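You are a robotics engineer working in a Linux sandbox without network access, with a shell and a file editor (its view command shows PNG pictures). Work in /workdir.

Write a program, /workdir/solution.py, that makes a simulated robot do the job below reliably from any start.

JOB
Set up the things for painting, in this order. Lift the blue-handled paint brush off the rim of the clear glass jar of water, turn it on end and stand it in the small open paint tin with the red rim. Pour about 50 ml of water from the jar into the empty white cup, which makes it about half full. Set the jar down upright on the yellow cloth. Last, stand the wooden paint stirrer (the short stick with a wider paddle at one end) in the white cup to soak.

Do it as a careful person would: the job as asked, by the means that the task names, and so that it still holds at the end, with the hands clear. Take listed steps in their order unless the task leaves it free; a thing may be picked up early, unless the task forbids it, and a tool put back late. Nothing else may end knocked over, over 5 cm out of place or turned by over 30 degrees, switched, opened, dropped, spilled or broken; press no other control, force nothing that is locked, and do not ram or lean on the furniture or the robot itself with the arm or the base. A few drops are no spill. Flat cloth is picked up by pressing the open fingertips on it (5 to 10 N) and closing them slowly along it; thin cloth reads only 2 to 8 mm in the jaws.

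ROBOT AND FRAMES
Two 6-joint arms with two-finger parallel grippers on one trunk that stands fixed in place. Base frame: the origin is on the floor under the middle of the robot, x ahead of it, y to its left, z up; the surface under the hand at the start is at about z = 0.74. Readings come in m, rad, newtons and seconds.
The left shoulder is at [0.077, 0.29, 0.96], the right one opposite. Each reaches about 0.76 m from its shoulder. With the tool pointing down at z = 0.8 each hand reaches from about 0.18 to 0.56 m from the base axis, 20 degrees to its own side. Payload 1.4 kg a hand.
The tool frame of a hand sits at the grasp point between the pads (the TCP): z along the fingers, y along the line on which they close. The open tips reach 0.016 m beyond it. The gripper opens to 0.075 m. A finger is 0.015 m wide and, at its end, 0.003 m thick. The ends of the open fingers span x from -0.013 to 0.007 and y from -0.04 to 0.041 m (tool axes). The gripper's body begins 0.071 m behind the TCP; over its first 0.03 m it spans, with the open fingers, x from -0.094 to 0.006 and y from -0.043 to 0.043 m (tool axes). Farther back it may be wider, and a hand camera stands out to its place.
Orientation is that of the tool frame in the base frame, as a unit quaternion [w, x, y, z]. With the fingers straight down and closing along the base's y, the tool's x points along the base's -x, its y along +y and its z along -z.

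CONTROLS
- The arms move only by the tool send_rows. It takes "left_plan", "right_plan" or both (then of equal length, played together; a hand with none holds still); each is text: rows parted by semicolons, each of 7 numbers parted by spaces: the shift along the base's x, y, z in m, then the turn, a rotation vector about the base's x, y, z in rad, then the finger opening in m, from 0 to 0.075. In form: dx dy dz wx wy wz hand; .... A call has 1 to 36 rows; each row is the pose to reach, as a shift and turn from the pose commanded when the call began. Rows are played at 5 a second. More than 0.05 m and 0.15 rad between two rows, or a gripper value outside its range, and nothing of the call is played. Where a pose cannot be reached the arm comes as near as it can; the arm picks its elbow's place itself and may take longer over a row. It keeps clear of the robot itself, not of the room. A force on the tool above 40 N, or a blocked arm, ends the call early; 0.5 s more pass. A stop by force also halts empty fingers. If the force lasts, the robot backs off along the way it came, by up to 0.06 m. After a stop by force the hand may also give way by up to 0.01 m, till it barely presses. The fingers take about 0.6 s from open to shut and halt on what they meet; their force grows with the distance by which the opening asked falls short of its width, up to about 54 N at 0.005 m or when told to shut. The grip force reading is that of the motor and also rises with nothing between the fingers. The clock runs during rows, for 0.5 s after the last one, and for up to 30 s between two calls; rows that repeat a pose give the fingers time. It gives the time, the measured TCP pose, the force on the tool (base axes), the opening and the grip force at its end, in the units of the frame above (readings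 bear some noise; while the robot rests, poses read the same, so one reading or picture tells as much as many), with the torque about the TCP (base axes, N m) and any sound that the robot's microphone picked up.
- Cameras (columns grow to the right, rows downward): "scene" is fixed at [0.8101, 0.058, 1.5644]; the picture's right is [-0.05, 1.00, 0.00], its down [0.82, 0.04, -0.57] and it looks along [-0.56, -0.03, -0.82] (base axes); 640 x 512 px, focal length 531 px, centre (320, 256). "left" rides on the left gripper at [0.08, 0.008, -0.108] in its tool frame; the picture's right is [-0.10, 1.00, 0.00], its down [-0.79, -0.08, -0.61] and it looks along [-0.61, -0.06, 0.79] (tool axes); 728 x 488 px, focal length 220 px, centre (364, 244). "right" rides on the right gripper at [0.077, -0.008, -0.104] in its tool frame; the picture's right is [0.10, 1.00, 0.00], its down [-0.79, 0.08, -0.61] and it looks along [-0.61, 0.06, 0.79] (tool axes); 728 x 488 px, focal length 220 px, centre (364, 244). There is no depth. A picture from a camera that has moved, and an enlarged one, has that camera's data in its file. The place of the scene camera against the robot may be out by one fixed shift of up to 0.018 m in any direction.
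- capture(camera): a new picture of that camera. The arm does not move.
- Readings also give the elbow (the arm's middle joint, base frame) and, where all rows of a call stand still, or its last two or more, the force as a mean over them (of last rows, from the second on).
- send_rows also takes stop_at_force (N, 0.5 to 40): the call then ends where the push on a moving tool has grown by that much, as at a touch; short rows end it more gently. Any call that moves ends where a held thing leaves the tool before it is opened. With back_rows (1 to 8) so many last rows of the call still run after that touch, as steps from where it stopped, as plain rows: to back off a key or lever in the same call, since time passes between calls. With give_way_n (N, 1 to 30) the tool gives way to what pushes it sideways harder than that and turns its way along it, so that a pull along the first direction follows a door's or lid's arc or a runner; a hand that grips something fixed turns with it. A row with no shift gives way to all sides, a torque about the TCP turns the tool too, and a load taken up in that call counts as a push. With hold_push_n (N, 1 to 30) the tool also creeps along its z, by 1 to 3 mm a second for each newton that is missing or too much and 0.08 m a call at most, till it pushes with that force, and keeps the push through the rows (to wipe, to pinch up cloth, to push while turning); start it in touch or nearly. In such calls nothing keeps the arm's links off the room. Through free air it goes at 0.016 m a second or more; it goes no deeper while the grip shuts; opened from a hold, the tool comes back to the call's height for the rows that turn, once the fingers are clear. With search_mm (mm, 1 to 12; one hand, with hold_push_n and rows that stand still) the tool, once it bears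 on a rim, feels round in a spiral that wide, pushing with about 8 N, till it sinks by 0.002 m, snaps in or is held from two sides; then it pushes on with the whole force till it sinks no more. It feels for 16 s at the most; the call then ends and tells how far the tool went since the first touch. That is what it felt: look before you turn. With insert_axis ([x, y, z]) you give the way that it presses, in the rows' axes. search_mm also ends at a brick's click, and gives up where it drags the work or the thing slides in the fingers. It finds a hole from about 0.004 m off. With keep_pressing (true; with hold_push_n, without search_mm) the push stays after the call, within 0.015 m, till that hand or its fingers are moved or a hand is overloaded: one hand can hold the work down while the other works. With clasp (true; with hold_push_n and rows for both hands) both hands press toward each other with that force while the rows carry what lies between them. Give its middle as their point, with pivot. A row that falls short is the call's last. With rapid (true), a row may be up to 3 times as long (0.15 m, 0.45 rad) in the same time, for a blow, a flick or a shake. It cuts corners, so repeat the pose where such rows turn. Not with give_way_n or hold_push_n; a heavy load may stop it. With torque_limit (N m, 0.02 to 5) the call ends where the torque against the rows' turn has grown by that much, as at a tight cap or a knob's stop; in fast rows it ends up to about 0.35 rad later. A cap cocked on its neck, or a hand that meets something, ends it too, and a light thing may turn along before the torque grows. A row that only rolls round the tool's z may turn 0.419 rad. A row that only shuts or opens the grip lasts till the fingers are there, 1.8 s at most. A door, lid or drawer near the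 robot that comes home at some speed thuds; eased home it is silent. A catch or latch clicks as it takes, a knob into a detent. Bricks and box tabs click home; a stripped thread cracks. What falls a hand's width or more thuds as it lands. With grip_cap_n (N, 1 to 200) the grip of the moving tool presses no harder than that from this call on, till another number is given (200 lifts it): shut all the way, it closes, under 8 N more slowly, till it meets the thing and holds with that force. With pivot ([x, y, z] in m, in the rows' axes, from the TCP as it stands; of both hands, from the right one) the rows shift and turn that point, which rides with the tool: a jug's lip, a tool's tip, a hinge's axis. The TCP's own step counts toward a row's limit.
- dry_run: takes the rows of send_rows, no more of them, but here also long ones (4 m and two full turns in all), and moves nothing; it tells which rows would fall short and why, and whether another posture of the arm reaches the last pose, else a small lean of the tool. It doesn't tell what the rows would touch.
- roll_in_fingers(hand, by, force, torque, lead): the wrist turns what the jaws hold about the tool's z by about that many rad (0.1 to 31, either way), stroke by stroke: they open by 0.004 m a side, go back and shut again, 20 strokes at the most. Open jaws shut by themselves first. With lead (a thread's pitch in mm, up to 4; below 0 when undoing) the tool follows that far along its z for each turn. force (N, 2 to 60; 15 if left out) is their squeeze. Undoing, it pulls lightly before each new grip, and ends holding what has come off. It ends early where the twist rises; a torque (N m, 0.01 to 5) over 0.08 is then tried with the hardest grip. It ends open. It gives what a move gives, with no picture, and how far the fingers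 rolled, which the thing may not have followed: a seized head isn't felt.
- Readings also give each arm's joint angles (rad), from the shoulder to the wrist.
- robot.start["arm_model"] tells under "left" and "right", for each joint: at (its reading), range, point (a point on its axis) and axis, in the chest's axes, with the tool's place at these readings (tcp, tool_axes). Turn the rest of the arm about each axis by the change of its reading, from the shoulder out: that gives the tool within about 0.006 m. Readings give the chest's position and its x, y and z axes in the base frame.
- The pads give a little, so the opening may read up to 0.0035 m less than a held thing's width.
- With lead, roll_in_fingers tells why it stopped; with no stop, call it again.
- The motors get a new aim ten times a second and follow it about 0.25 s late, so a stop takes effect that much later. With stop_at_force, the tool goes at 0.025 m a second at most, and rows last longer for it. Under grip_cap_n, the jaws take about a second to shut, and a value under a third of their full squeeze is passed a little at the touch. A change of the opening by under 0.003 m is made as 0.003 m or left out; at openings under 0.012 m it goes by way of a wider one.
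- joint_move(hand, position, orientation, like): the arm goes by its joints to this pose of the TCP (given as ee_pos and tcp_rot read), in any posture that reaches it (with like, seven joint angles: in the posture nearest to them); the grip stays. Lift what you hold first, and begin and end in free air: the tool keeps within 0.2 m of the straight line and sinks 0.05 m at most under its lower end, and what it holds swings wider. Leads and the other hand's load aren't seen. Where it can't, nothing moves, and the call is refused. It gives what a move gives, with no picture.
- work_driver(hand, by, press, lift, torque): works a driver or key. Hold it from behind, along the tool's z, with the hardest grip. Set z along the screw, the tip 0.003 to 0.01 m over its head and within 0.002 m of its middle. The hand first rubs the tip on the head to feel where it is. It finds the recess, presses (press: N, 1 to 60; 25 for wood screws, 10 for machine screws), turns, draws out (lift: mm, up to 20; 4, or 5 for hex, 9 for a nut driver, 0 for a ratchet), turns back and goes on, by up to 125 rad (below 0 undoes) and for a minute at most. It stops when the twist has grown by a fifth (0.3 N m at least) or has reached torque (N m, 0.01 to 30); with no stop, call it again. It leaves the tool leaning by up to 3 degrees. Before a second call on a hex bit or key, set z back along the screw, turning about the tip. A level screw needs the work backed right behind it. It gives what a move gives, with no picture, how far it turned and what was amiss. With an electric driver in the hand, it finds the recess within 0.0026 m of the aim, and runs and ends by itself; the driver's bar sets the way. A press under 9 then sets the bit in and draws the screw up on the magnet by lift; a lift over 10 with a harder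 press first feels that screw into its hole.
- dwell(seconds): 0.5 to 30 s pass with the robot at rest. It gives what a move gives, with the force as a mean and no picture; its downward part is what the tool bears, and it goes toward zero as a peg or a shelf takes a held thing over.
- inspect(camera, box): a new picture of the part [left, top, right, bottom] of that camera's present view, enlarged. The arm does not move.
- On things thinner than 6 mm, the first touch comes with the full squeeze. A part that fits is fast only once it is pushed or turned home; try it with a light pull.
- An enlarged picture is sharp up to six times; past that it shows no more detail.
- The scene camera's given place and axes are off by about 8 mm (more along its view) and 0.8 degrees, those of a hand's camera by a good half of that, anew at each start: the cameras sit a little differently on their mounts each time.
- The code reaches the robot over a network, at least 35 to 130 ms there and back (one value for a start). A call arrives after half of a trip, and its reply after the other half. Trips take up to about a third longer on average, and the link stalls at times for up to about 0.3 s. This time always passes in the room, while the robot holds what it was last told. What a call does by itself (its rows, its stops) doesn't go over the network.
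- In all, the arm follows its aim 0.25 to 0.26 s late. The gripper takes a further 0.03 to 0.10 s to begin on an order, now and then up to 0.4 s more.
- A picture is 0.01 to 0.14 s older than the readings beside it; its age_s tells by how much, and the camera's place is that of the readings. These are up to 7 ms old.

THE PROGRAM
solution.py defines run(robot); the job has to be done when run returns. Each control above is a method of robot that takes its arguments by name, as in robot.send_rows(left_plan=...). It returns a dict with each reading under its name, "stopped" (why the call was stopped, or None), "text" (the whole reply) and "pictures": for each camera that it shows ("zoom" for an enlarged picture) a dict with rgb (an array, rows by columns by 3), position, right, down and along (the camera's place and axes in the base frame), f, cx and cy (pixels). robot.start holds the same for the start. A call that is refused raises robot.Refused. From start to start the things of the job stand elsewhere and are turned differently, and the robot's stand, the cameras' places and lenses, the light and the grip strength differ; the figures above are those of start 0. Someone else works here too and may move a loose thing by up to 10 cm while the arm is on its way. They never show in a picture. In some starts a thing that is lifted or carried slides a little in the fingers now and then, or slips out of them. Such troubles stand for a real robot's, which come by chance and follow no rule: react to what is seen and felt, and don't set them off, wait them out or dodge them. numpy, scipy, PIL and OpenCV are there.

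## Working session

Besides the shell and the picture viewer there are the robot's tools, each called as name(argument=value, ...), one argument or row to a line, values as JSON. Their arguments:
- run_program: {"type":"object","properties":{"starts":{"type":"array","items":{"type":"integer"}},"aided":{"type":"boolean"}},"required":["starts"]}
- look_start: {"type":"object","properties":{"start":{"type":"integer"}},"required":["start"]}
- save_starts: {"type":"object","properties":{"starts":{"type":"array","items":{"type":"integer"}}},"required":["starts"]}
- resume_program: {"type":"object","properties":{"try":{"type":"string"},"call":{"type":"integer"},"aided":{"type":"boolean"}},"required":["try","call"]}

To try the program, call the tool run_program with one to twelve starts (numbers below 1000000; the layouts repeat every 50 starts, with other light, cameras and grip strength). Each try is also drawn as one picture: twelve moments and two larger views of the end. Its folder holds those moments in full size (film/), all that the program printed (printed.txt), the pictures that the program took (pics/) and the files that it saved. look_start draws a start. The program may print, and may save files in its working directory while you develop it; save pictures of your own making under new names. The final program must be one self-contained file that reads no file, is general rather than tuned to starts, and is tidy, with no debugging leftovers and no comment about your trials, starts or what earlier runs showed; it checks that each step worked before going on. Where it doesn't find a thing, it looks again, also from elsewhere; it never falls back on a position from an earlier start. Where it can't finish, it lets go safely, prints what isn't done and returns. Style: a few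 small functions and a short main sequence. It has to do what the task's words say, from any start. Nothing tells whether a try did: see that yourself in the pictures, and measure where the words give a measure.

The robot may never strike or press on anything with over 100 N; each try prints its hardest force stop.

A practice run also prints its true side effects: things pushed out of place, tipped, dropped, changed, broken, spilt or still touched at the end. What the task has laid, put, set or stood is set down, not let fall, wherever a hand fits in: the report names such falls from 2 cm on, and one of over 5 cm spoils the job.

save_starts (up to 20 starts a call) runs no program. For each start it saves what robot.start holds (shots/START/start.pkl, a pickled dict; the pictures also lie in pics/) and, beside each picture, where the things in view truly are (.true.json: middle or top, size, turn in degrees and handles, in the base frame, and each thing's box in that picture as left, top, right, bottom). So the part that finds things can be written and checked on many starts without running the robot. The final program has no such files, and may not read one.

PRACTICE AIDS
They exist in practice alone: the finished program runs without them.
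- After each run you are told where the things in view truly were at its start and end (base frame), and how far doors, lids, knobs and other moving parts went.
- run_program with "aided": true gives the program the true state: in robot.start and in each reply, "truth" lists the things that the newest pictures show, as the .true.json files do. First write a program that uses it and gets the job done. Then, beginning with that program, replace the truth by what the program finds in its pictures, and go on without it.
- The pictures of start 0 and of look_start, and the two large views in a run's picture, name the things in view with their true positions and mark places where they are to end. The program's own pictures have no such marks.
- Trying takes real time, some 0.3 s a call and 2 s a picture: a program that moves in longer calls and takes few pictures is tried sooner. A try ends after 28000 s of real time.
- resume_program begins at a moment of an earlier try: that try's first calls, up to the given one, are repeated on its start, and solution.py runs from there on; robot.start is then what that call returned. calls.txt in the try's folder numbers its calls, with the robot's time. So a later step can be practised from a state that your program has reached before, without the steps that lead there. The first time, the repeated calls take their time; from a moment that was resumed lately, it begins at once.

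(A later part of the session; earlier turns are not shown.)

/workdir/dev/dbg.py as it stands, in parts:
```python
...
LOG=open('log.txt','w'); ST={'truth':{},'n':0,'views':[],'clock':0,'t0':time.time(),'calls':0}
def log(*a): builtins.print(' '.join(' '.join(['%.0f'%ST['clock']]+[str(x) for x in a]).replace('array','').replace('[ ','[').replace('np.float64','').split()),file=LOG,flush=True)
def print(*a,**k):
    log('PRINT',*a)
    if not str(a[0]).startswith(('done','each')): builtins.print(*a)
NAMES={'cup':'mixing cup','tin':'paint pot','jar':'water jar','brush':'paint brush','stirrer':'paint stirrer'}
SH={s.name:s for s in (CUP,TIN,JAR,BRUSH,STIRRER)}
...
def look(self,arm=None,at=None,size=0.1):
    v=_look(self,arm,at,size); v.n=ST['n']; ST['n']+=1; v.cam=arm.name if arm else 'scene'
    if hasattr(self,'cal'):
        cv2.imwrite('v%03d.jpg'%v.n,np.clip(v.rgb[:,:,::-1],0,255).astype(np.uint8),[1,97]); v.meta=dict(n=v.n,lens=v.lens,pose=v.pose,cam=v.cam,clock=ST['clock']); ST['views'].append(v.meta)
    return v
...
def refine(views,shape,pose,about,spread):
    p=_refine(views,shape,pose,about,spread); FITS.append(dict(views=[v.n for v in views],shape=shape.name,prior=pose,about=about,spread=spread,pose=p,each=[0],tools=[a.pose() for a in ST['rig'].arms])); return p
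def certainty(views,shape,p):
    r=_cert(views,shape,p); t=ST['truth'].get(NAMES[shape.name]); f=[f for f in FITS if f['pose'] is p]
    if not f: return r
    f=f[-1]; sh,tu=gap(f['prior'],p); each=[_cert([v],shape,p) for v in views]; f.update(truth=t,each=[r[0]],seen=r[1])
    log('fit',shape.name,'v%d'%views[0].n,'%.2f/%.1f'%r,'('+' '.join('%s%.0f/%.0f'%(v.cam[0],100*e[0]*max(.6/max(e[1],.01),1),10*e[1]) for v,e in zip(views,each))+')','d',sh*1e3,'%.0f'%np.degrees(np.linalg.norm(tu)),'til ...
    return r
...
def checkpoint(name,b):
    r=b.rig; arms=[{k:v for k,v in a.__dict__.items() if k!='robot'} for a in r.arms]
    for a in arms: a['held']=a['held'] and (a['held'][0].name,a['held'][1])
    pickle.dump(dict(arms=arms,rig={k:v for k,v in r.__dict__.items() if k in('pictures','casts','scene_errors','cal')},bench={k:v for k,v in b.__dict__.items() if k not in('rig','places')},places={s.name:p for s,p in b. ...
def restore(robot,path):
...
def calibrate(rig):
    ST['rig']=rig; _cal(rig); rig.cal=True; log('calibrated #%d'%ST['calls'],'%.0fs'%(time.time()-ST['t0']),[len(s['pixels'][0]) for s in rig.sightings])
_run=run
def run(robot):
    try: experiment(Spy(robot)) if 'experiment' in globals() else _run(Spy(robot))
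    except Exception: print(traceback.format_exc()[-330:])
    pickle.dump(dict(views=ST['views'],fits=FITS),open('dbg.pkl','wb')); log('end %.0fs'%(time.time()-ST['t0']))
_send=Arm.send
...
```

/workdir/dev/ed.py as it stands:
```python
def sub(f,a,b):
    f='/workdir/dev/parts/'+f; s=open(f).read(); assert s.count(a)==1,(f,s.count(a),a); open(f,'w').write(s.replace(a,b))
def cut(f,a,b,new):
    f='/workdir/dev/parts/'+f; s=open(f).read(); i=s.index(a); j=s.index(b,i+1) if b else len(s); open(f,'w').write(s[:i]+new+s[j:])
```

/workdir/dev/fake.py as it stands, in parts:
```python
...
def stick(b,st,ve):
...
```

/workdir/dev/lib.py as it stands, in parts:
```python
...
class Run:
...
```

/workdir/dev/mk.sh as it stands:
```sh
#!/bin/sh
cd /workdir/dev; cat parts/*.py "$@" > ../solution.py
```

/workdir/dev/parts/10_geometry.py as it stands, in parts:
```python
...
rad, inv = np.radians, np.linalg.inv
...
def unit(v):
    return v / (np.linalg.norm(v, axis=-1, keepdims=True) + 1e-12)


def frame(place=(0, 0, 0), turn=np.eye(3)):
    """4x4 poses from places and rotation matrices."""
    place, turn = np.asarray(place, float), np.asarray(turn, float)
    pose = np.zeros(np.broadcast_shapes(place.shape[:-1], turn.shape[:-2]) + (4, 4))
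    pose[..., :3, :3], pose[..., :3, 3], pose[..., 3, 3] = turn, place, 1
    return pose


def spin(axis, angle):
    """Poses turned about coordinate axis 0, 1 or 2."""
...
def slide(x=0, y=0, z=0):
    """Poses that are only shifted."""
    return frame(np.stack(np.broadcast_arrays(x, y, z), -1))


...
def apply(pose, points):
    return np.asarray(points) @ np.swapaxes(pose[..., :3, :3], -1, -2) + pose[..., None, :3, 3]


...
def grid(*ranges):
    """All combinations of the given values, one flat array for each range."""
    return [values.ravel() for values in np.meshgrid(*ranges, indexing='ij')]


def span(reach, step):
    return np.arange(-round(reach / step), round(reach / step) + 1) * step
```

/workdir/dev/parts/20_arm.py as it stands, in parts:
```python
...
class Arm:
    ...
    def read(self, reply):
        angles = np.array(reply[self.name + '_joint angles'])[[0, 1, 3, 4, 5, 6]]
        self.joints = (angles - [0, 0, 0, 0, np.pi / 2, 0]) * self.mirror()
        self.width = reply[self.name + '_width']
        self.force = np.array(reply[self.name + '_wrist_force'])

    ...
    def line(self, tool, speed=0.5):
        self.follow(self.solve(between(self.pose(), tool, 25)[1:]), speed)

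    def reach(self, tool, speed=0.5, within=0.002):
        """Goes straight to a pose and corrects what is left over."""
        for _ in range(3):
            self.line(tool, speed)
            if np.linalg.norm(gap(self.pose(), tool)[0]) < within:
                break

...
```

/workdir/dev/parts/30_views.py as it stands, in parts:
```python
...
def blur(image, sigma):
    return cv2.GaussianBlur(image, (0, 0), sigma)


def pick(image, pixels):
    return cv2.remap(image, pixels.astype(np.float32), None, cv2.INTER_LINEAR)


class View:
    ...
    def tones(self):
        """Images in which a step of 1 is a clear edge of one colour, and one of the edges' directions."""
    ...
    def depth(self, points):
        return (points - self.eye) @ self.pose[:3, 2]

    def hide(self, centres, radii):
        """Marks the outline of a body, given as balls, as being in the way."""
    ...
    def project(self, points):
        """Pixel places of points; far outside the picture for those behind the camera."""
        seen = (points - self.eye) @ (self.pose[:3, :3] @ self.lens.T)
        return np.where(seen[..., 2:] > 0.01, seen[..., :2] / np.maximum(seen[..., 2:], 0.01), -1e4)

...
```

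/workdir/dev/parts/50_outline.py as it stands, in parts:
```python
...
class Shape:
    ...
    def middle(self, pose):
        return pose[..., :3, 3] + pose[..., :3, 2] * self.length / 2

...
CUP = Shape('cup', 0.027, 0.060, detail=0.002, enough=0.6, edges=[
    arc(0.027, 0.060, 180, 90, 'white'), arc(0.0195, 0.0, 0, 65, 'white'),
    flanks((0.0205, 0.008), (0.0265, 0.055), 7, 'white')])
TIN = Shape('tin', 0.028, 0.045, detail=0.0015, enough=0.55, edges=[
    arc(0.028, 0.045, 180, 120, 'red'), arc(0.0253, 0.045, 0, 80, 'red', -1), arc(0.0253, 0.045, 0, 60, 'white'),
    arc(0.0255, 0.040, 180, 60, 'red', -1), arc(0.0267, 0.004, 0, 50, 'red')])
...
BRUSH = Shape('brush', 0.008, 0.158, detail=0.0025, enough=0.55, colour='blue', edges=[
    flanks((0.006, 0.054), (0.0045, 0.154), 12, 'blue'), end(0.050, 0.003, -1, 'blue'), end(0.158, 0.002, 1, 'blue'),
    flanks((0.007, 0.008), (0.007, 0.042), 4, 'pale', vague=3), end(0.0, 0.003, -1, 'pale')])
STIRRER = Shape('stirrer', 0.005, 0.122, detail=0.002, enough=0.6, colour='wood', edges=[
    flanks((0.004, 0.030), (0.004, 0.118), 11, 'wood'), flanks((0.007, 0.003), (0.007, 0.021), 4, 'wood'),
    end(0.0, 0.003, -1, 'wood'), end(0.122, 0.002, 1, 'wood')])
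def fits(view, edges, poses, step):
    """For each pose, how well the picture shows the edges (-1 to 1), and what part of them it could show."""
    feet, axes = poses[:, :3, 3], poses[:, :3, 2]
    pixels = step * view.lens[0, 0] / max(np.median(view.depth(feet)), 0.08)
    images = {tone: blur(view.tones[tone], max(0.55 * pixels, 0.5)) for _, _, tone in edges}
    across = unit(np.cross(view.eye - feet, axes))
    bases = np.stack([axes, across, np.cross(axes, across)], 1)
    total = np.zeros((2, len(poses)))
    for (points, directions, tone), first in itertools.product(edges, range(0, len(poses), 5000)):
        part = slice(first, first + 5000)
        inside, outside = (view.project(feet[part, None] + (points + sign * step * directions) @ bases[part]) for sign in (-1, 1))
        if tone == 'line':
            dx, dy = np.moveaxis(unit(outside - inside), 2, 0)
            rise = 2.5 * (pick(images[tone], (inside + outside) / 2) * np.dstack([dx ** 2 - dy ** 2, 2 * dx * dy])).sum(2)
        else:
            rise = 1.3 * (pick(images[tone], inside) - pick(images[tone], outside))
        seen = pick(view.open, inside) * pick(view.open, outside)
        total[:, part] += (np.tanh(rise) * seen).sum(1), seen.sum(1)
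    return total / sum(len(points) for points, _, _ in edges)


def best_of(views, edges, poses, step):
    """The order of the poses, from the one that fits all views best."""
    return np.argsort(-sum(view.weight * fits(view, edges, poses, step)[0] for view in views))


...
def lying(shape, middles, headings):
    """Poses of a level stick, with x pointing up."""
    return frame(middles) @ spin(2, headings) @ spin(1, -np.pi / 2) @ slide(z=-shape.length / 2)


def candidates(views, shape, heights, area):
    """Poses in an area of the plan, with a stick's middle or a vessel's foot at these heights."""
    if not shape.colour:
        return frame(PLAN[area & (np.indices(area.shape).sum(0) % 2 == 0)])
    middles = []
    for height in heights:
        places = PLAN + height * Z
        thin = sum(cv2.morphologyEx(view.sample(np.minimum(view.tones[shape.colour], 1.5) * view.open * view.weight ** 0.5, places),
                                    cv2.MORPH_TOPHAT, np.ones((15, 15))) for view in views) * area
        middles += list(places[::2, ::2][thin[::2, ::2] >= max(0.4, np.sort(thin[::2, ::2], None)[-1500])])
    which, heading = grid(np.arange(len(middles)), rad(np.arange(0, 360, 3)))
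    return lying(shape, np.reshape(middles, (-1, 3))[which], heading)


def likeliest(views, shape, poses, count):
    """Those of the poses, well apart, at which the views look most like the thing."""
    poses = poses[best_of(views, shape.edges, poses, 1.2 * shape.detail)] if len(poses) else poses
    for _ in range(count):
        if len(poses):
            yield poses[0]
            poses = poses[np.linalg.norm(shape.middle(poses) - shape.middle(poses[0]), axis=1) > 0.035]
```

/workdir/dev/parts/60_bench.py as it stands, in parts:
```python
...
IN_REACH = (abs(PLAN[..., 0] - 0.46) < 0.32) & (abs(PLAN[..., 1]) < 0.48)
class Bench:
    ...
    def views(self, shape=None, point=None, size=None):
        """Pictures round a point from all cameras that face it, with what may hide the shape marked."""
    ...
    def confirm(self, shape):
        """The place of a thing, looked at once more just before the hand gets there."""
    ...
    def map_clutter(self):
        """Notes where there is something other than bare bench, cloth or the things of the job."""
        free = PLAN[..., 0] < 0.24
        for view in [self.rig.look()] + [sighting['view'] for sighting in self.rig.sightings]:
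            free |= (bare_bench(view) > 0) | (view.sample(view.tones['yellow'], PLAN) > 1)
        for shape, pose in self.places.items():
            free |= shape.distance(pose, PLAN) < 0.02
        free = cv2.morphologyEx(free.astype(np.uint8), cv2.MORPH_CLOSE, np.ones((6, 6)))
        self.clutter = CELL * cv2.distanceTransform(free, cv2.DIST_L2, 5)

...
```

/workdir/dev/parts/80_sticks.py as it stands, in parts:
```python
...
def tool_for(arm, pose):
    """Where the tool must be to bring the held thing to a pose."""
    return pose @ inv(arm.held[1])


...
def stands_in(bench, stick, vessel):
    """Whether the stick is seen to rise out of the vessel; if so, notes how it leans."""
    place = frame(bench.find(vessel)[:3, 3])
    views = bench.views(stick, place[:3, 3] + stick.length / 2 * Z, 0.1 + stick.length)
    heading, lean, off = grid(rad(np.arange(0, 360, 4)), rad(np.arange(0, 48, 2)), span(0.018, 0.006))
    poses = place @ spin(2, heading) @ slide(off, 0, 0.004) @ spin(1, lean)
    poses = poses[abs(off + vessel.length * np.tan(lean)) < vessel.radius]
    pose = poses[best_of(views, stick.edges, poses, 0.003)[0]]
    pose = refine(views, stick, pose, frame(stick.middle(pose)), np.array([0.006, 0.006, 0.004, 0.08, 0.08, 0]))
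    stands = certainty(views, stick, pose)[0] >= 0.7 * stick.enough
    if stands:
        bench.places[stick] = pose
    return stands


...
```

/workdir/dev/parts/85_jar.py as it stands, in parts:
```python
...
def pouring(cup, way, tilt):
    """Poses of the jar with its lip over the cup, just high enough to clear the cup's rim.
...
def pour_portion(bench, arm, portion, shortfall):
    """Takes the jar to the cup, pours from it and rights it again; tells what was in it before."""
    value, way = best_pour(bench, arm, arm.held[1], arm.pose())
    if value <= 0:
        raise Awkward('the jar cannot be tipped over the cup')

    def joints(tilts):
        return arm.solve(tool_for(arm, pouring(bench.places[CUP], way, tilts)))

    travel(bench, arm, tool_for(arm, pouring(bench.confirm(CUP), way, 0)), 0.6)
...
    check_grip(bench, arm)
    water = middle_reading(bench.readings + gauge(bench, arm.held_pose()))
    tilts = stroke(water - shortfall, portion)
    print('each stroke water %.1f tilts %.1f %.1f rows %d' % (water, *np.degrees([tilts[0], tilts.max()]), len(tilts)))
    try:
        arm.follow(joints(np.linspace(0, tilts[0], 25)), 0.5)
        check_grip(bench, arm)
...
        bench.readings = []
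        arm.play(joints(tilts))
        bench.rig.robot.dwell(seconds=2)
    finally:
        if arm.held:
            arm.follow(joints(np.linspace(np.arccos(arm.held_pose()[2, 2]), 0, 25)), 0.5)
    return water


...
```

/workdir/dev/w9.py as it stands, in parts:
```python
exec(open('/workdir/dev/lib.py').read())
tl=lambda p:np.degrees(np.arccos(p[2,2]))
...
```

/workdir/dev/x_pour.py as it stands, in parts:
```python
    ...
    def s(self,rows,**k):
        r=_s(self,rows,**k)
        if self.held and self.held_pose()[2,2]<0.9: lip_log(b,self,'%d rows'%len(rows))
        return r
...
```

View /workdir/dev/m0.png

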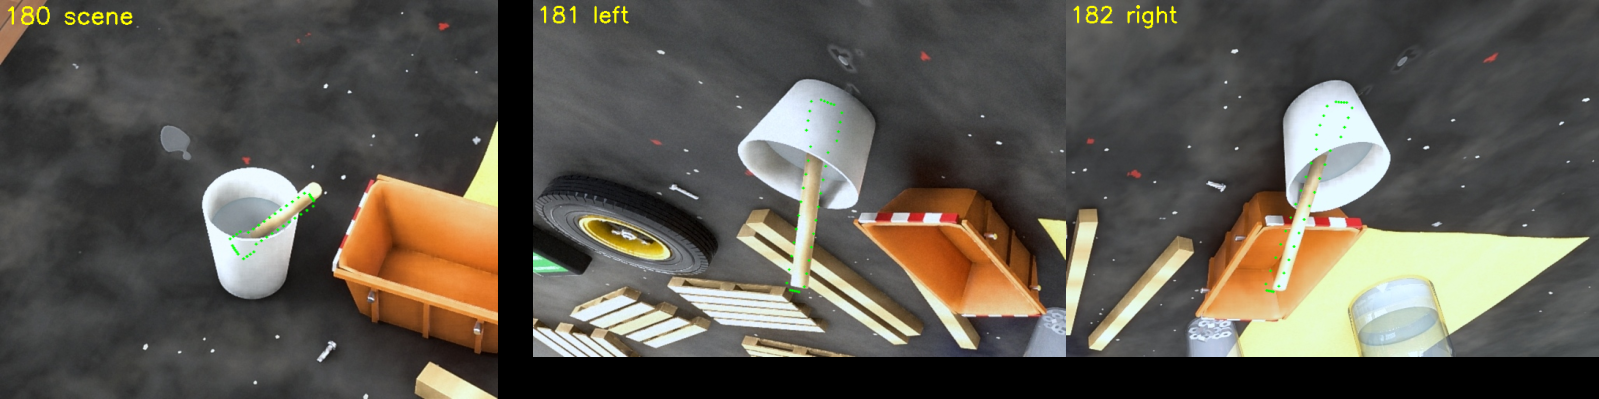

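```bash
cd /workdir/dev; cat lib.py; python - <<'E'
from ed import *
sub('50_outline.py','''    feet, axes = poses[:, :3, 3], poses[:, :3, 2]
    pixels = step * view.lens[0, 0] / max(np.median(view.depth(feet)), 0.08)
    images = {tone: blur(view.tones[tone], max(0.55 * pixels, 0.5)) for _, _, tone in edges}
    across = unit(np.cross(view.eye - feet, axes))
    bases = np.stack([axes, across, np.cross(axes, across)], 1)
    total = np.zeros((2, len(poses)))
    for (points, directions, tone), first in itertools.product(edges, range(0, len(poses), 5000)):
        part = slice(first, first + 5000)
        inside, outside = (view.project(feet[part, None] + (points + sign * step * directions) @ bases[part]) for sign in (-1, 1))
        if tone == 'line':
            dx, dy = np.moveaxis(unit(outside - inside), 2, 0)
            rise = 2.5 * (pick(images[tone], (inside + outside) / 2) * np.dstack([dx ** 2 - dy ** 2, 2 * dx * dy])).sum(2)
        else:
            rise = 1.3 * (pick(images[tone], inside) - pick(images[tone], outside))
        seen = pick(view.open, inside) * pick(view.open, outside)
        total[:, part] += (np.tanh(rise) * seen).sum(1), seen.sum(1)
''','''    pixels = step * view.lens[0, 0] / max(np.median(view.depth(poses[:, :3, 3])), 0.08)
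    images = {tone: blur(view.tones[tone], max(0.55 * pixels, 0.5)) for _, _, tone in edges}
    total = np.zeros((2, len(poses)))
    for part in (slice(first, first + 3000) for first in range(0, len(poses), 3000)):
        feet, axes = poses[part, :3, 3], poses[part, :3, 2]
        across = unit(np.cross(view.eye - feet, axes))
        bases = np.stack([axes, across, np.cross(axes, across)], 1)
        for points, directions, tone in edges:
            inside, outside = (view.project(feet[:, None] + (points + sign * step * directions) @ bases) for sign in (-1, 1))
            if tone == 'line':
                dx, dy = np.moveaxis(unit(outside - inside), 2, 0)
                rise = 2.5 * (pick(images[tone], (inside + outside) / 2) * np.dstack([dx ** 2 - dy ** 2, 2 * dx * dy])).sum(2)
            else:
                rise = 1.3 * (pick(images[tone], inside) - pick(images[tone], outside))
            seen = pick(view.open, inside) * pick(view.open, outside)
            total[:, part] += (np.tanh(rise) * seen).sum(1), seen.sum(1)
''')
sub('50_outline.py',"    return frame(middles) @ spin(2, headings) @ spin(1, -np.pi / 2) @ slide(z=-shape.length / 2)","    return frame(middles) @ (spin(2, headings) @ spin(1, -np.pi / 2) @ slide(z=-shape.length / 2))")
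sub('50_outline.py','''    which, heading = grid(np.arange(len(middles)), rad(np.arange(0, 360, 3)))
    return lying(shape, np.reshape(middles, (-1, 3))[which], heading)
''','''    return lying(shape, np.reshape(middles, (-1, 1, 3)), rad(np.arange(0, 360, 3))).reshape(-1, 4, 4)
''')
sub('50_outline.py','''    poses = poses[best_of(views, shape.edges, poses, 1.2 * shape.detail)] if len(poses) else poses
    for _ in range(count):
        if len(poses):
            yield poses[0]
            poses = poses[np.linalg.norm(shape.middle(poses) - shape.middle(poses[0]), axis=1) > 0.035]
''','''    order = best_of(views, shape.edges, poses, 1.2 * shape.detail) if len(poses) else []
    middles, chosen = shape.middle(poses), []
    while len(order) and len(chosen) < count:
        chosen.append(order[0])
        order = order[np.linalg.norm(middles - middles[order[0]], axis=1)[order] > 0.035]
    return poses[chosen]
''')
sub('60_bench.py','''        for view in [self.rig.look()] + [sighting['view'] for sighting in self.rig.sightings]:
''','''        views = [self.rig.look()] + [sighting.pop('view') for sighting in self.rig.sightings]
        while views:
            view = views.pop()
''')
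sub('85_jar.py',"arm.reach(tool_for(arm, pouring(bench.confirm(CUP), way, tilts[0])), 0.3, within=0.005)","arm.line(tool_for(arm, pouring(bench.confirm(CUP), way, tilts[0])), 0.3)")
sub('85_jar.py',"arm.reach(tool_for(arm, pouring(bench.confirm(CUP), way, 0)), 0.3, within=0.005)","arm.line(tool_for(arm, pouring(bench.confirm(CUP), way, 0)), 0.3)")
E
sed -i "s/log('end %.0fs'%(time.time()-ST\['t0'\]))/log('end %.0fs'%(time.time()-ST['t0']),mem())/; s/^def log(\*a)/def mem(): return '%dMB'%(__import__('resource').getrusage(0).ru_maxrss\/1024)\ndef log(*a)/; s/log('CHECKPOINT',name,ST\['calls'\])/log('CHECKPOINT',name,ST['calls'],mem())/; s/log('calibrated #%d'%ST\['calls'\],/log('calibrated #%d'%ST['calls'],mem(),/" dbg.py; grep -c "mem()" dbg.py
```

```text
import glob,pickle,json,time,sys,os
exec(''.join(open(f).read() for f in sorted(glob.glob('/workdir/dev/parts/*.py'))))
np.set_printoptions(precision=2,suppress=True,linewidth=200)
def tool(az,down,roll=0): return spin(2,rad(az))@spin(1,rad(90+down))@spin(2,rad(roll))
def dv(d):
    v=View({'rgb':d['rgb'],'f':1,'cx':0,'cy':0},d['pose']); v.lens=d['lens']; return v
def bgr(v): return np.clip(v.rgb[:,:,::-1],0,255).astype(np.uint8).copy()
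def sheet(ims,cols,name='m0.png',size=None):
    h,w=size or (max(i.shape[0] for i in ims),max(i.shape[1] for i in ims)); rows=(len(ims)+cols-1)//cols
    S=np.zeros((rows*h,cols*w,3),np.uint8)
    for k,i in enumerate(ims):
        if size: f=min(h/i.shape[0],w/i.shape[1]); i=cv2.resize(i,(int(i.shape[1]*f),int(i.shape[0]*f)),interpolation=cv2.INTER_AREA)
        S[k//cols*h:k//cols*h+i.shape[0],k%cols*w:k%cols*w+i.shape[1]]=i
    cv2.imwrite('/workdir/dev/'+name,S)
def draw(im,v,shape,pose,col=(0,255,0),k=1):
    foot,axis=pose[:3,3],pose[:3,2]
    ac=unit(np.cross(v.eye-foot,axis)); B=np.stack([axis,ac,np.cross(axis,ac)])
    for p,n,t in shape.edges:
        for u in v.project(foot+p@B): cv2.circle(im,(int(round((u[0]+.5)*k*4-2)),int(round((u[1]+.5)*k*4-2))),5,col,-1,cv2.LINE_AA,2)
    return im

def truth(s,cam='scene'):
    d=json.load(open(glob.glob(f'/workdir/shots/{s}/pics/*{cam}.true.json')[0])); d=d if isinstance(d,list) else d.get('things',d)
    return {t['name']:t for t in d}
def startview(s,cam='scene'):
    p=pickle.load(open(f'/workdir/shots/{s}/start.pkl','rb'))['pictures'][cam]; return View(p,stated_pose(p),colour_cast(View(p,stated_pose(p))))
NAMES={'cup':'mixing cup','tin':'paint pot','jar':'water jar','brush':'paint brush','stirrer':'paint stirrer'}
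SH={s.name:s for s in (CUP,TIN,JAR,BRUSH,STIRRER)}
class Run:
    def __init__(s,name):
        s.dir=glob.glob(f'/workdir/runs/{name}')[0]; d=pickle.load(open(s.dir+'/dbg.pkl','rb')); s.meta={v['n']:v for v in d['views']}; s.fits=d['fits']
    def view(s,n):
        m=s.meta[n]; v=dv(dict(rgb=cv2.imread(s.dir+'/v%03d.jpg'%n)[:,:,::-1],pose=m['pose'],lens=m['lens'])); v.cam=m['cam']; v.weight=m.get('weight',1); o=cv2.imread(s.dir+'/o%03d.png'%n,0) if os.path.exists(s.dir+'/o%03d.png'%n) else None; v.open=v.open if o is None else o.astype(np.float32)/255; return v
    def show(s,ns,over=True):
        out=[]
        for n in ns:
            v=s.view(n); im=bgr(v); im=cv2.drawContours(im,cv2.findContours((v.open==0).astype(np.uint8),cv2.RETR_LIST,2)[0],-1,(255,0,255),1) if over else im; F=[f for f in s.fits if n in f['views']]
            if F and over: f=max(F,key=lambda f:max(f['each'])); draw(im,v,SH[f['shape']],f['pose'])
            cv2.putText(im,'%d %s'%(n,v.cam),(5,30),0,1,(0,255,255),2); out.append(im)
        return out
4
```

```bash
cd /workdir/dev; cat > w10.py <<'E'
exec(open('/workdir/dev/lib.py').read())
def score(views,stick,vessel,place,hide):
    if hide:
        for v in views: v.hide(apply(place,vessel.skin),0.001)
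    heading, lean, off = grid(rad(np.arange(0, 360, 4)), rad(np.arange(0, 48, 2)), span(0.018, 0.006))
    poses = place @ spin(2, heading) @ slide(off, 0, 0.004) @ spin(1, lean)
    poses = poses[abs(off + vessel.length * np.tan(lean)) < vessel.radius]
    pose = poses[best_of(views, stick.edges, poses, 0.003)[0]]
    pose = refine(views, stick, pose, frame(stick.middle(pose)), np.array([0.006, 0.006, 0.004, 0.08, 0.08, 0]))
    return certainty(views, stick, pose)[0]
for d in sorted(glob.glob('/workdir/runs/02[25]*/dbg.pkl')+glob.glob('/workdir/runs/019*/dbg.pkl')):
    r=Run(d.split('/')[-2]); out=[]; done=set()
    for st,ve in((BRUSH,TIN),(STIRRER,CUP)):
        last=None; first=None
        for f in r.fits:
            if f['shape']==ve.name and max(f['each'])>0.7:
                last=frame(f['pose'][:3,3])
                if first is None: first=last
            if f['shape']==st.name and abs(f['spread'][3]-0.08)<1e-9 and (st.name,) not in done:
                done.add((st.name,)); t=f.get('truth') or {}
                out.append('%s(t%s) %.2f>%.2f'%(st.name[:2],t.get('tilt'),*[score([r.view(n) for n in f['views']],st,ve,last,h) for h in(0,1)]))
        if first is None: continue
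        ns=sorted(r.meta)[:3]
        out.append('neg %.2f>%.2f'%tuple(score([r.view(n) for n in ns],st,ve,first,h) for h in(0,1)))
    print(d.split('/')[-2],' | '.join(out),flush=True)
E
timeout 570 python w10.py
```

```text
019_start1 br(t86) 0.70>0.89 | neg 0.13>0.03 | st(t59) 0.43>0.55 | neg 0.20>0.40
019_start2 br(t36) 0.34>0.56 | neg 0.16>0.22 | neg 0.15>0.36
019_start3 br(t22) 0.24>0.31 | neg 0.16>0.05 | neg 0.22>0.36
019_start4 br(t16) 0.18>0.25 | neg 0.15>0.07 | neg 0.15>0.28
019_start6 br(t21) 0.18>0.16 | neg 0.14>0.04 | neg 0.20>0.35
019_start7 br(t164) 0.14>0.11 | neg 0.15>0.06 | neg 0.12>0.13
022_start2 br(t90) 0.73>0.99 | neg 0.16>0.21 | st(t59) 0.53>0.87 | neg 0.17>0.37
022_start3 br(t90) 0.72>0.88 | neg 0.12>0.06 | neg 0.22>0.36
022_start4 br(t90) 0.72>0.92 | neg 0.13>0.07 | st(t59) 0.42>0.71 | neg 0.17>0.25
022_start6 br(t83) 0.76>0.99 | neg 0.14>0.02 | st(t59) 0.41>0.32 | neg 0.19>0.37
022_start7 br(t82) 0.64>0.95 | neg 0.16>0.05 | st(t59) 0.52>0.88 | neg 0.12>0.16
022_start9 br(t81) 0.73>0.92 | neg 0.14>0.04 | st(t59) 0.52>0.79 | neg 0.18>0.33
025_start61 br(t84) 0.73>0.99 | neg 0.16>0.04 | st(t59) 0.48>0.82 | neg 0.15>0.46
025_start63 br(t82) 0.75>0.97 | neg 0.16>0.03 | st(t59) 0.57>0.80 | neg 0.18>0.41
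025_start68 br(t83) 0.70>0.95 | neg 0.18>0.10 | st(t59) 0.41>0.58 | neg 0.10>0.23
```

```bash
cd /workdir/dev; python - <<'E'
from ed import *
sub('80_sticks.py',">= 0.7 * stick.enough",">= 0.63 * (1 - vessel.length / stick.length)")
E
./mk.sh dbg.py; cat > w11.py <<'E'
exec(open('/workdir/dev/lib.py').read())
import resource,tracemalloc
r=Run('025_start61'); ns=sorted(r.meta)[:3]
tracemalloc.start()
for sh,h in((BRUSH,(0.091,0.03,0.006)),(STIRRER,(0.004,)),(CUP,())):
    V=[r.view(n) for n in ns]; tracemalloc.reset_peak(); t=time.time()
    c=candidates(V,sh,h,IN_REACH); P=likeliest(V,sh,c,3); print(sh.name,len(c),sh.middle(P)[0],tracemalloc.get_traced_memory()[1]/1e6,time.time()-t,[v.rgb.shape for v in V])
print(r.view(60).rgb.shape,likeliest(V,BRUSH,candidates(V,BRUSH,(0.03,),IN_REACH*0>0),3).shape,resource.getrusage(0).ru_maxrss/1024)
E
python w11.py
```

```text
brush 266040 [0.41 0.07 0.83] 113.653491 4.92669415473938 [(512, 640, 3), (488, 728, 3), (488, 728, 3)]
stirrer 180000 [ 0.4  -0.16  0.74] 126.467331 2.8801255226135254 [(512, 640, 3), (488, 728, 3), (488, 728, 3)]
cup 136320 [ 0.42 -0.07  0.77] 88.27634 1.8318028450012207 [(512, 640, 3), (488, 728, 3), (488, 728, 3)]
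(512, 640, 3) (0, 4, 4) 257.49609375
```

run_program(
  starts=[3,60,62,64,65,66],
  aided=true,
)

```text
start 3: the program ran to its end; ended at 425 s after 357 calls; force stops 0; side effects: none; picture: runs/026_start3/film.png
truly, at the start (base frame, m): paint brush middle [0.406, 0.071, 0.83], turned -90.0 degrees; paint pot middle [0.412, 0.245, 0.763], turned -86.0 degrees; water jar middle [0.405, 0.07, 0.782], turned -90.0 degrees; mixing cup middle [0.401, -0.033, 0.77], turned 71.0 degrees; yellow duster middle [0.623, 0.106, 0.74], its own corners [[0.523, 0.21, 0.741], [0.517, 0.012, 0.741], [0.716, 0.006, 0.742], [0.722, 0.203, 0.741]], 100% lying open; paint stirrer middle [0.278, -0.077, 0.744], turned -8.0 degrees; model skip middle [0.53, -0.045, 0.763], turned 0.0 degrees; spare wheel middle [0.52, -0.295, 0.751], turned -90.0 degrees; model timber middle [0.585, -0.188, 0.747], turned -85.0 degrees; spare floor panel middle [0.545, 0.4, 0.744], turned -90.0 degrees; model timber middle [0.61, -0.125, 0.747], turned -104.0 degrees
truly, at the end (base frame, m): paint brush middle [0.423, 0.271, 0.823], turned -109.0 degrees; paint pot middle [0.415, 0.249, 0.763], turned -83.0 degrees; water jar middle [0.581, 0.069, 0.783], turned -75.0 degrees; mixing cup middle [0.401, -0.033, 0.77], turned 71.0 degrees; yellow duster middle [0.623, 0.106, 0.74], its own corners [[0.523, 0.21, 0.741], [0.517, 0.012, 0.741], [0.716, 0.006, 0.742], [0.722, 0.203, 0.741]], 100% lying open; paint stirrer middle [0.397, -0.016, 0.798], turned -72.0 degrees; near cab door middle [0.225, -0.595, 0.899], turned to 0.0 degrees (shut 0.0, open 80.0); far cab door middle [0.399, -0.595, 0.899], turned to 0.0 degrees (shut 0.0, open 80.0); model truck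 middle [0.312, -0.807, 0.885], turned -90.0 degrees; spare wheel middle [0.52, -0.295, 0.751], turned -90.0 degrees; green battery middle [0.53, -0.4, 0.75], turned -86.0 degrees; spare floor panel middle [0.545, 0.4, 0.744], turned -90.0 degrees
truly, parts that move: far cab door turns from 0 (shut) to 80 (open) degrees: 0 at the start, 0 to 0 on the way, 0 at the end; near cab door turns from 0 (shut) to 80 (open) degrees: 0 at the start, 0 to 0 on the way, 0 at the end
cup 55.05590214639076 jar 133.28108658084278 53.89034616684083
the fingers missed the stirrer; trying again
the stirrer had to be laid where it is easier to take; trying again

start 60: the program ran to its end; ended at 426 s after 340 calls; force stops 0; side effects: spilled 8 ml or g; something was spilt; picture: runs/026_start60/film.png
truly, at the start (base frame, m): paint brush middle [0.406, 0.021, 0.83], turned -90.0 degrees; paint pot middle [0.339, 0.247, 0.763], turned -145.0 degrees; water jar middle [0.405, 0.02, 0.782], turned -90.0 degrees; mixing cup middle [0.421, -0.17, 0.77], turned -34.0 degrees; yellow duster middle [0.623, 0.056, 0.74], its own corners [[0.523, 0.16, 0.741], [0.517, -0.038, 0.741], [0.716, -0.044, 0.742], [0.722, 0.153, 0.741]], 100% lying open; paint stirrer middle [0.362, -0.264, 0.744], turned 152.0 degrees; model skip middle [0.53, -0.095, 0.763], turned 0.0 degrees; spare wheel middle [0.52, -0.345, 0.751], turned -90.0 degrees; model timber middle [0.585, -0.238, 0.747], turned -85.0 degrees; model timber middle [0.61, -0.175, 0.747], turned -104.0 degrees; model timber middle [0.6, -0.26, 0.747], turned -86.0 degrees; cup of nuts middle [0.655, -0.085, 0.77], turned -90.0 degrees; green battery middle [0.53, -0.45, 0.75], turned -86.0 degrees
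truly, at the end (base frame, m): paint brush middle [0.321, 0.233, 0.805], turned 37.0 degrees; paint pot middle [0.35, 0.253, 0.763], turned -147.0 degrees; water jar middle [0.595, 0.028, 0.783], turned -158.0 degrees; mixing cup middle [0.423, -0.17, 0.77], turned -34.0 degrees; yellow duster middle [0.623, 0.056, 0.74], its own corners [[0.523, 0.16, 0.741], [0.517, -0.038, 0.741], [0.716, -0.044, 0.742], [0.722, 0.153, 0.741]], 100% lying open; paint stirrer middle [0.437, -0.18, 0.797], turned 146.0 degrees; near cab door middle [0.225, -0.645, 0.899], turned to 0.0 degrees (shut 0.0, open 80.0); far cab door middle [0.399, -0.645, 0.899], turned to 0.0 degrees (shut 0.0, open 80.0); stray screw middle [0.491, -0.281, 0.742], turned 20.0 degrees; spare wheel middle [0.52, -0.345, 0.751], turned -90.0 degrees; green battery middle [0.53, -0.45, 0.75], turned -86.0 degrees; spare floor panel middle [0.545, 0.35, 0.744], turned -90.0 degrees; model truck middle [0.312, -0.857, 0.885], turned -90.0 degrees
truly, parts that move: far cab door turns from 0 (shut) to 80 (open) degrees: 0 at the start, 0 to 0 on the way, 0 at the end; near cab door turns from 0 (shut) to 80 (open) degrees: 0 at the start, 0 to 0 on the way, 0 at the end
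the jar has slipped out of the fingers; trying again
cup 52.51128591213854 jar 126.92375295751992 55.75524376454965

start 62: the program ran to its end; ended at 485 s after 425 calls; force stops 0; side effects: none; picture: runs/026_start62/film.png
truly, at the start (base frame, m): paint brush middle [0.406, 0.071, 0.83], turned -90.0 degrees; paint pot middle [0.425, 0.235, 0.763], turned -31.0 degrees; water jar middle [0.405, 0.07, 0.782], turned -90.0 degrees; mixing cup middle [0.402, -0.034, 0.77], turned 48.0 degrees; yellow duster middle [0.623, 0.106, 0.74], its own corners [[0.523, 0.21, 0.741], [0.517, 0.012, 0.741], [0.716, 0.006, 0.742], [0.722, 0.203, 0.741]], 100% lying open; paint stirrer middle [0.314, -0.228, 0.744], turned -80.0 degrees; model skip middle [0.53, -0.045, 0.763], turned 0.0 degrees; spare wheel middle [0.52, -0.295, 0.751], turned -90.0 degrees; model timber middle [0.585, -0.188, 0.747], turned -85.0 degrees; spare floor panel middle [0.545, 0.4, 0.744], turned -90.0 degrees; model timber middle [0.61, -0.125, 0.747], turned -104.0 degrees; model timber middle [0.6, -0.21, 0.747], turned -86.0 degrees
truly, at the end (base frame, m): paint brush middle [0.451, 0.247, 0.823], turned -163.0 degrees; paint pot middle [0.431, 0.24, 0.763], turned -35.0 degrees; water jar middle [0.592, 0.081, 0.783], turned -31.0 degrees; mixing cup middle [0.403, -0.033, 0.77], turned 47.0 degrees; yellow duster middle [0.623, 0.106, 0.74], its own corners [[0.523, 0.21, 0.741], [0.517, 0.012, 0.741], [0.716, 0.006, 0.742], [0.722, 0.203, 0.741]], 100% lying open; paint stirrer middle [0.409, -0.017, 0.797], turned -106.0 degrees; near cab door middle [0.225, -0.595, 0.899], turned to 0.0 degrees (shut 0.0, open 80.0); far cab door middle [0.399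, -0.595, 0.899], turned to 0.0 degrees (shut 0.0, open 80.0); model truck middle [0.312, -0.807, 0.885], turned -90.0 degrees; truck front wheels middle [0.312, -0.615, 0.783], turned to -0.0 degrees (shut 0.0, open 360.0); spare wheel middle [0.52, -0.295, 0.751], turned -90.0 degrees; green battery middle [0.53, -0.4, 0.75], turned -86.0 degrees; spare floor panel middle [0.545, 0.4, 0.744], turned -90.0 degrees
truly, parts that move: near cab door turns from 0 (shut) to 80 (open) degrees: 0 at the start, 0 to 0 on the way, 0 at the end; truck front wheels turns from 0 (shut) to 360 (open) degrees: -0 at the start, -0 to -0 on the way, -0 at the end; far cab door turns from 0 (shut) to 80 (open) degrees: 0 at the start, 0 to 0 on the way, 0 at the end; drill switch turns from 0 (shut) to 24 (open) degrees: -0 at the start, -0 to -0 on the way, -0 at the end
the brush has not stayed in the tin; trying again
the brush is not where it was; trying again
the brush had to be laid where it is easier to take; trying again
cup 55.48400434907498 jar 132.39543812427183 56.99325415751467
the stirrer is not where it was; trying again

start 64: the program ran to its end; ended at 355 s after 294 calls; force stops 0; side effects: none; picture: runs/026_start64/film.png
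truly, at the start (base frame, m): paint brush middle [0.456, 0.021, 0.83], turned -90.0 degrees; paint pot middle [0.316, 0.191, 0.763], turned 79.0 degrees; water jar middle [0.455, 0.02, 0.782], turned -90.0 degrees; mixing cup middle [0.471, -0.161, 0.77], turned -21.0 degrees; yellow duster middle [0.673, 0.056, 0.74], its own corners [[0.573, 0.16, 0.741], [0.567, -0.038, 0.741], [0.766, -0.044, 0.742], [0.772, 0.153, 0.741]], 100% lying open; paint stirrer middle [0.438, -0.31, 0.744], turned 86.0 degrees; model skip middle [0.58, -0.095, 0.763], turned 0.0 degrees
truly, at the end (base frame, m): paint brush middle [0.321, 0.165, 0.823], turned 103.0 degrees; paint pot middle [0.316, 0.188, 0.763], turned 77.0 degrees; water jar middle [0.654, 0.047, 0.783], turned -105.0 degrees; mixing cup middle [0.474, -0.159, 0.77], turned -22.0 degrees; yellow duster middle [0.673, 0.056, 0.74], its own corners [[0.573, 0.16, 0.741], [0.567, -0.038, 0.741], [0.766, -0.044, 0.742], [0.772, 0.153, 0.741]], 100% lying open; paint stirrer middle [0.489, -0.168, 0.798], turned 146.0 degrees; near cab door middle [0.275, -0.645, 0.899], turned to 0.0 degrees (shut 0.0, open 80.0); far cab door middle [0.449, -0.645, 0.899], turned to 0.0 degrees (shut 0.0, open 80.0); stray screw middle [0.541, -0.281, 0.742], turned 20.0 degrees; spare wheel middle [0.57, -0.345, 0.751], turned -90.0 degrees
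truly, parts that move: near cab door turns from 0 (shut) to 80 (open) degrees: 0 at the start, 0 to 0 on the way, 0 at the end; far cab door turns from 0 (shut) to 80 (open) degrees: 0 at the start, 0 to 0 on the way, 0 at the end; truck front wheels turns from 0 (shut) to 360 (open) degrees: -0 at the start, -0 to -0 on the way, -0 at the end
cup 49.18202670345728 jar 133.74805570860403 51.010690965142274
the stirrer is not where it was; trying again

start 65: the program ran to its end; ended at 343 s after 287 calls; force stops 0; side effects: none; picture: runs/026_start65/film.png
truly, at the start (base frame, m): paint brush middle [0.456, 0.121, 0.83], turned -90.0 degrees; paint pot middle [0.414, 0.218, 0.763], turned 76.0 degrees; water jar middle [0.455, 0.12, 0.782], turned -90.0 degrees; mixing cup middle [0.474, -0.023, 0.77], turned -137.0 degrees; yellow duster middle [0.673, 0.156, 0.74], its own corners [[0.573, 0.26, 0.741], [0.567, 0.062, 0.741], [0.766, 0.056, 0.742], [0.772, 0.253, 0.741]], 100% lying open; paint stirrer middle [0.34, -0.116, 0.744], turned -119.0 degrees; model skip middle [0.58, 0.005, 0.763], turned 0.0 degrees; stray screw middle [0.53, 0.355, 0.742], turned -35.0 degrees; spare wheel middle [0.57, -0.245, 0.751], turned -90.0 degrees
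truly, at the end (base frame, m): paint brush middle [0.441, 0.235, 0.823], turned -138.0 degrees; paint pot middle [0.423, 0.22, 0.763], turned 76.0 degrees; water jar middle [0.662, 0.153, 0.783], turned -120.0 degrees; mixing cup middle [0.474, -0.023, 0.77], turned -137.0 degrees; yellow duster middle [0.673, 0.156, 0.74], its own corners [[0.573, 0.26, 0.741], [0.567, 0.062, 0.741], [0.766, 0.056, 0.742], [0.772, 0.253, 0.741]], 100% lying open; paint stirrer middle [0.492, -0.027, 0.798], turned 163.0 degrees; near cab door middle [0.275, -0.545, 0.899], turned to 0.0 degrees (shut 0.0, open 80.0); far cab door middle [0.449, -0.545, 0.899], turned to 0.0 degrees (shut 0.0, open 80.0); model truck middle [0.362, -0.757, 0.885], turned -90.0 degrees; truck front wheels middle [0.362, -0.565, 0.783], turned to -0.0 degrees (shut 0.0, open 360.0); stray screw middle [0.53, 0.355, 0.742], turned -35.0 degrees
truly, parts that move: truck front wheels turns from 0 (shut) to 360 (open) degrees: -0 at the start, -0 to -0 on the way, -0 at the end; near cab door turns from 0 (shut) to 80 (open) degrees: 0 at the start, 0 to 0 on the way, 0 at the end; far cab door turns from 0 (shut) to 80 (open) degrees: 0 at the start, 0 to 0 on the way, 0 at the end
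cup 52.09116838625133 jar 132.85851854892707 56.776396134223816
stopping: the stirrer no longer stands in the cup

start 66: the program ran to its end; ended at 419 s after 333 calls; force stops 0; side effects: skip tipped; spilled 9 ml or g; skip was pushed out of place; something was spilt; picture: runs/026_start66/film.png
truly, at the start (base frame, m): paint brush middle [0.406, 0.121, 0.83], turned -90.0 degrees; paint pot middle [0.371, 0.197, 0.763], turned 94.0 degrees; water jar middle [0.405, 0.12, 0.782], turned -90.0 degrees; mixing cup middle [0.424, 0.011, 0.77], turned 96.0 degrees; yellow duster middle [0.623, 0.156, 0.74], its own corners [[0.523, 0.26, 0.741], [0.517, 0.062, 0.741], [0.716, 0.056, 0.742], [0.722, 0.253, 0.741]], 100% lying open; paint stirrer middle [0.344, -0.084, 0.744], turned 68.0 degrees; stray screw middle [0.482, -0.057, 0.742], turned -106.0 degrees; model skip middle [0.53, 0.005, 0.763], turned 0.0 degrees; spare wheel middle [0.52, -0.245, 0.751], turned -90.0 degrees; spare floor panel middle [0.545, 0.45, 0.744], turned -90.0 degrees; model timber middle [0.585, -0.138, 0.747], turned -85.0 degrees; model timber middle [0.61, -0.075, 0.747], turned -104.0 degrees; model timber middle [0.6, -0.16, 0.747], turned -86.0 degrees
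truly, at the end (base frame, m): paint brush middle [0.392, 0.169, 0.823], turned 133.0 degrees; paint pot middle [0.377, 0.185, 0.763], turned 100.0 degrees; water jar middle [0.63, 0.154, 0.783], turned -99.0 degrees; mixing cup middle [0.423, 0.016, 0.77], turned 94.0 degrees; yellow duster middle [0.623, 0.156, 0.74], its own corners [[0.523, 0.26, 0.741], [0.517, 0.062, 0.741], [0.716, 0.056, 0.742], [0.722, 0.253, 0.741]], 100% lying open; paint stirrer middle [0.438, 0.008, 0.797], turned 151.0 degrees; near cab door middle [0.225, -0.545, 0.899], turned to 0.0 degrees (shut 0.0, open 80.0); far cab door middle [0.399, -0.545, 0.899], turned to 0.0 degrees (shut 0.0, open 80.0); model truck middle [0.312, -0.757, 0.885], turned -90.0 degrees; truck front wheels middle [0.312, -0.565, 0.783], turned to -0.0 degrees (shut 0.0, open 360.0); spare wheel middle [0.52, -0.245, 0.751], turned -90.0 degrees; green battery middle [0.53, -0.35, 0.75], turned -86.0 degrees
truly, parts that move: far cab door turns from 0 (shut) to 80 (open) degrees: 0 at the start, 0 to 0 on the way, 0 at the end; near cab door turns from 0 (shut) to 80 (open) degrees: 0 at the start, 0 to 0 on the way, 0 at the end; truck front wheels turns from 0 (shut) to 360 (open) degrees: -0 at the start, -0 to -0 on the way, -0 at the end; charger start button slides from 0 (shut) to 2 (open) mm: -0 at the start, -0 to -0 on the way, -0 at the end
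the right arm was held up (it fell short); trying again
cup None jar 133.53787552968961 87.06036841431882
the jar cannot be brought to the cloth; trying again
```

```bash
cd /workdir/runs; grep -h "end \|calibrated" 026*/log.txt | cut -c1-40 | head -4; awk '/done: stand the brush/{f=1} f{print} /done: set the jar/{exit}' 026_start66/log.txt | cut -c1-230 | grep -v "fit cup\|each cloth\|CHECKP" | head -48
```

```text
86 calibrated #39 270MB 196s [116, 123, 
421 end 1269s 372MB
88 calibrated #39 270MB 201s [85, 43, 12
420 end 1366s 379MB
201 PRINT done: stand the brush in the tin
201 fit jar v102 0.83/2.9 (s82/10 l82/9 r88/10) d [0.4 0.7 0. ] 0 tilt 0 err [1.3 2. 0.5] 0 0.74
201 PRINT each gauge [133.3 39.2 134. 42. 134.6 55.7]
201 best_jar_grasp #154 ('right', ([38. , 67.7, 54.6, 46.5, -57.4, -72.4]), 'down 31') (2s)
216 travel #155 ('right', ([30.4, 67.5, 44.8, 69. , -58.3, -86.5])) (13s)
216 fit jar v111 0.60/1.7 (s0/0 l83/9 r53/8) d [-2.1 1. 0. ] 0 tilt 0 err [-0.8 3. 0.5] 0 0.74
221 reach #161 ('right', ([-4.2, -1. , -3.2]), 'w75.0', ([-6.9, -3. , -1.1])) (8s)
221 fit jar v114 0.46/2.0 (s72/1 l82/9 r34/10) d [4.3 -3.3 0. ] 0 tilt 0 err [3.5 -0.3 0.5] 0 0.74
227 reach #167 ('right', ([-10.2, -0.5, -16.5]), 'w75.0', ([-5.8, -6.4, 17.8])) (12s)
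229 grip #168 w63.4 (5s)
231 SHORT right from [37.5 67.1 51.5 49.5 -56.1 -72.9] mid [37.3 64.8 49.5 53.8 -56. -72.9] want [37.3 64. 48.2 55.9 -56. -72.9] got [37.5 66.3 52.3 51.1 -56.4 -74.9] clock: 230.9 left_ee_pos: [0.2524, 0.318, 1.073] left_tcp_rot: 
231 PRINT the right arm was held up (it fell short); trying again
239 SHORT right from [37.5 66.3 52.3 51.1 -56.4 -74.9] mid [29.2 34.2 88.4 22.6 -48. -44.7] want [25.9 24.7 115.1 -5.5 -37.9 -29.3] got [25.6 24.4 121.7 -12.9 -41.9 -25.5] clock: 238.8 left_ee_pos: [0.2524, 0.318, 1.0732] left_tcp
239 travel #176 ('right', ([25.6, 24.4, 121.7, -12.9, -41.9, -25.5])) (14s)
241 fit jar v126 0.34/1.9 (s31/3 l34/7 r35/9) d [1.9 2. -1.1] 0 tilt 3 err [-6.5 -3.5 1.5] 3 0.799
241 fit jar v126 0.43/1.7 (s28/2 l44/6 r46/9) d [6.1 18.6 4.3] 15 tilt 14 err [-5.3 2.1 5.6] 3 0.799
241 PRINT each gauge [56. 1.4 64.2 27.6 117.6 38.1]
241 PRINT each stroke water 133.5 tilts 48.6 71.0 rows 25
251 LIP 29 rows tilt 47.0 61 est [6.2 -1.8 46.6] true [-3.7 -8.6 45.5]
251 fit jar v132 0.56/1.8 (s55/6 l73/3 r56/9) d [-0.4 -2.5 2.3] 0 tilt 47 err [-5.4 4.1 3.4] 61 0.778
251 fit jar v132 0.57/2.1 (s68/7 l57/4 r49/10) d [1.9 -6.8 -3.4] 11 tilt 57 err [-0.5 5.1 -8. ] 61 0.778
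255 LIP 4 rows tilt 48.7 62 est [3.6 -1. 42.9] true [1. -6.2 39. ]
261 LIP 26 rows tilt 44.0 57 est [0.6 -1.8 44.4] true [-0.9 -7.4 41.2]
271 PRINT each gauge [46.5 9.7 46.5 17. 86.1 8.8]
271 PRINT each cup level 46.5 score 0.38 v141
271 PRINT cup None jar 133.53787552968961 87.06036841431882
271 persist #204 None (331s)
271 PRINT done: pour 50 ml of water into the cup
271 PRINT the jar cannot be brought to the cloth; trying again
280 travel #208 ('right', ([46.4, 50.5, 68.8, 23.2, 23.9, 25.1])) (16s)
280 fit jar v147 0.45/1.9 (s41/6 l56/4 r47/9) d [0.6 -1.3 -0.7] 0 tilt 2 err [-2.4 4.8 4.2] 14 0.776
280 fit jar v147 0.58/2.1 (s77/7 l86/4 r42/10) d [-8.3 -3.3 -5.5] 18 tilt 17 err [1.6 6.1 -2.4] 14 0.776
288 reach #214 ('right', ([-3.4, 0.4, -2.8]), 'w63.4', ([-0.3, -1. , -1. ])) (23s)
290 touch_down #216 (True, ([500.9, 88.6, 751.8]), ([-3. , -4.8, 3.2])) (8s)
292 grip #217 w71.4 (8s)
293 grip #218 w75.0 (5s)
301 fit jar v150 0.51/2.5 (s49/10 l65/7 r47/8) d [2.6 -8.9 0. ] 0 tilt 1 err [2.8 2.4 -0.5] 1 0.74
301 PRINT each gauge [54. 14.7 151.1 9.9 127.1 26.9]
301 best_jar_grasp #229 ('left', ([-20.7, 49.7, 80. , 35.4, 32. , 66.5]), 'down 55') (2s)
311 travel #230 ('left', ([-15.2, 41.7, 78. , 48.4, 32.8, 72.6])) (17s)
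311 fit jar v159 0.62/2.8 (s50/10 l77/10 r46/8) d [-1.4 -0.9 0. ] 0 tilt 0 err [2.1 1.8 -0.5] 1 0.74
314 reach #234 ('left', ([-0.3, -0.3, 0.9]), 'w75.0', ([-0.7, 1.5, 1.7])) (6s)
314 fit jar v162 0.62/2.7 (s52/10 l74/10 r53/7) d [0.3 0.2 0. ] 0 tilt 0 err [2.4 2.1 -0.5] 1 0.74
318 reach #239 ('left', ([0.6, -0.8, 0.5]), 'w75.0', ([-1.4, 0.7, 1.5])) (9s)
320 grip #240 w63.6 (4s)
322 pick_up #241 None (57s)
334 travel #246 ('left', ([-18.6, 58.9, 54.8, 35. , -20.3, -27.7])) (27s)
334 fit jar v168 0.72/1.7 (s67/4 l75/8 r72/5) d [1.2 1.2 2.4] 0 tilt 1 err [0.1 -0.4 1.1] 2 0.779
```

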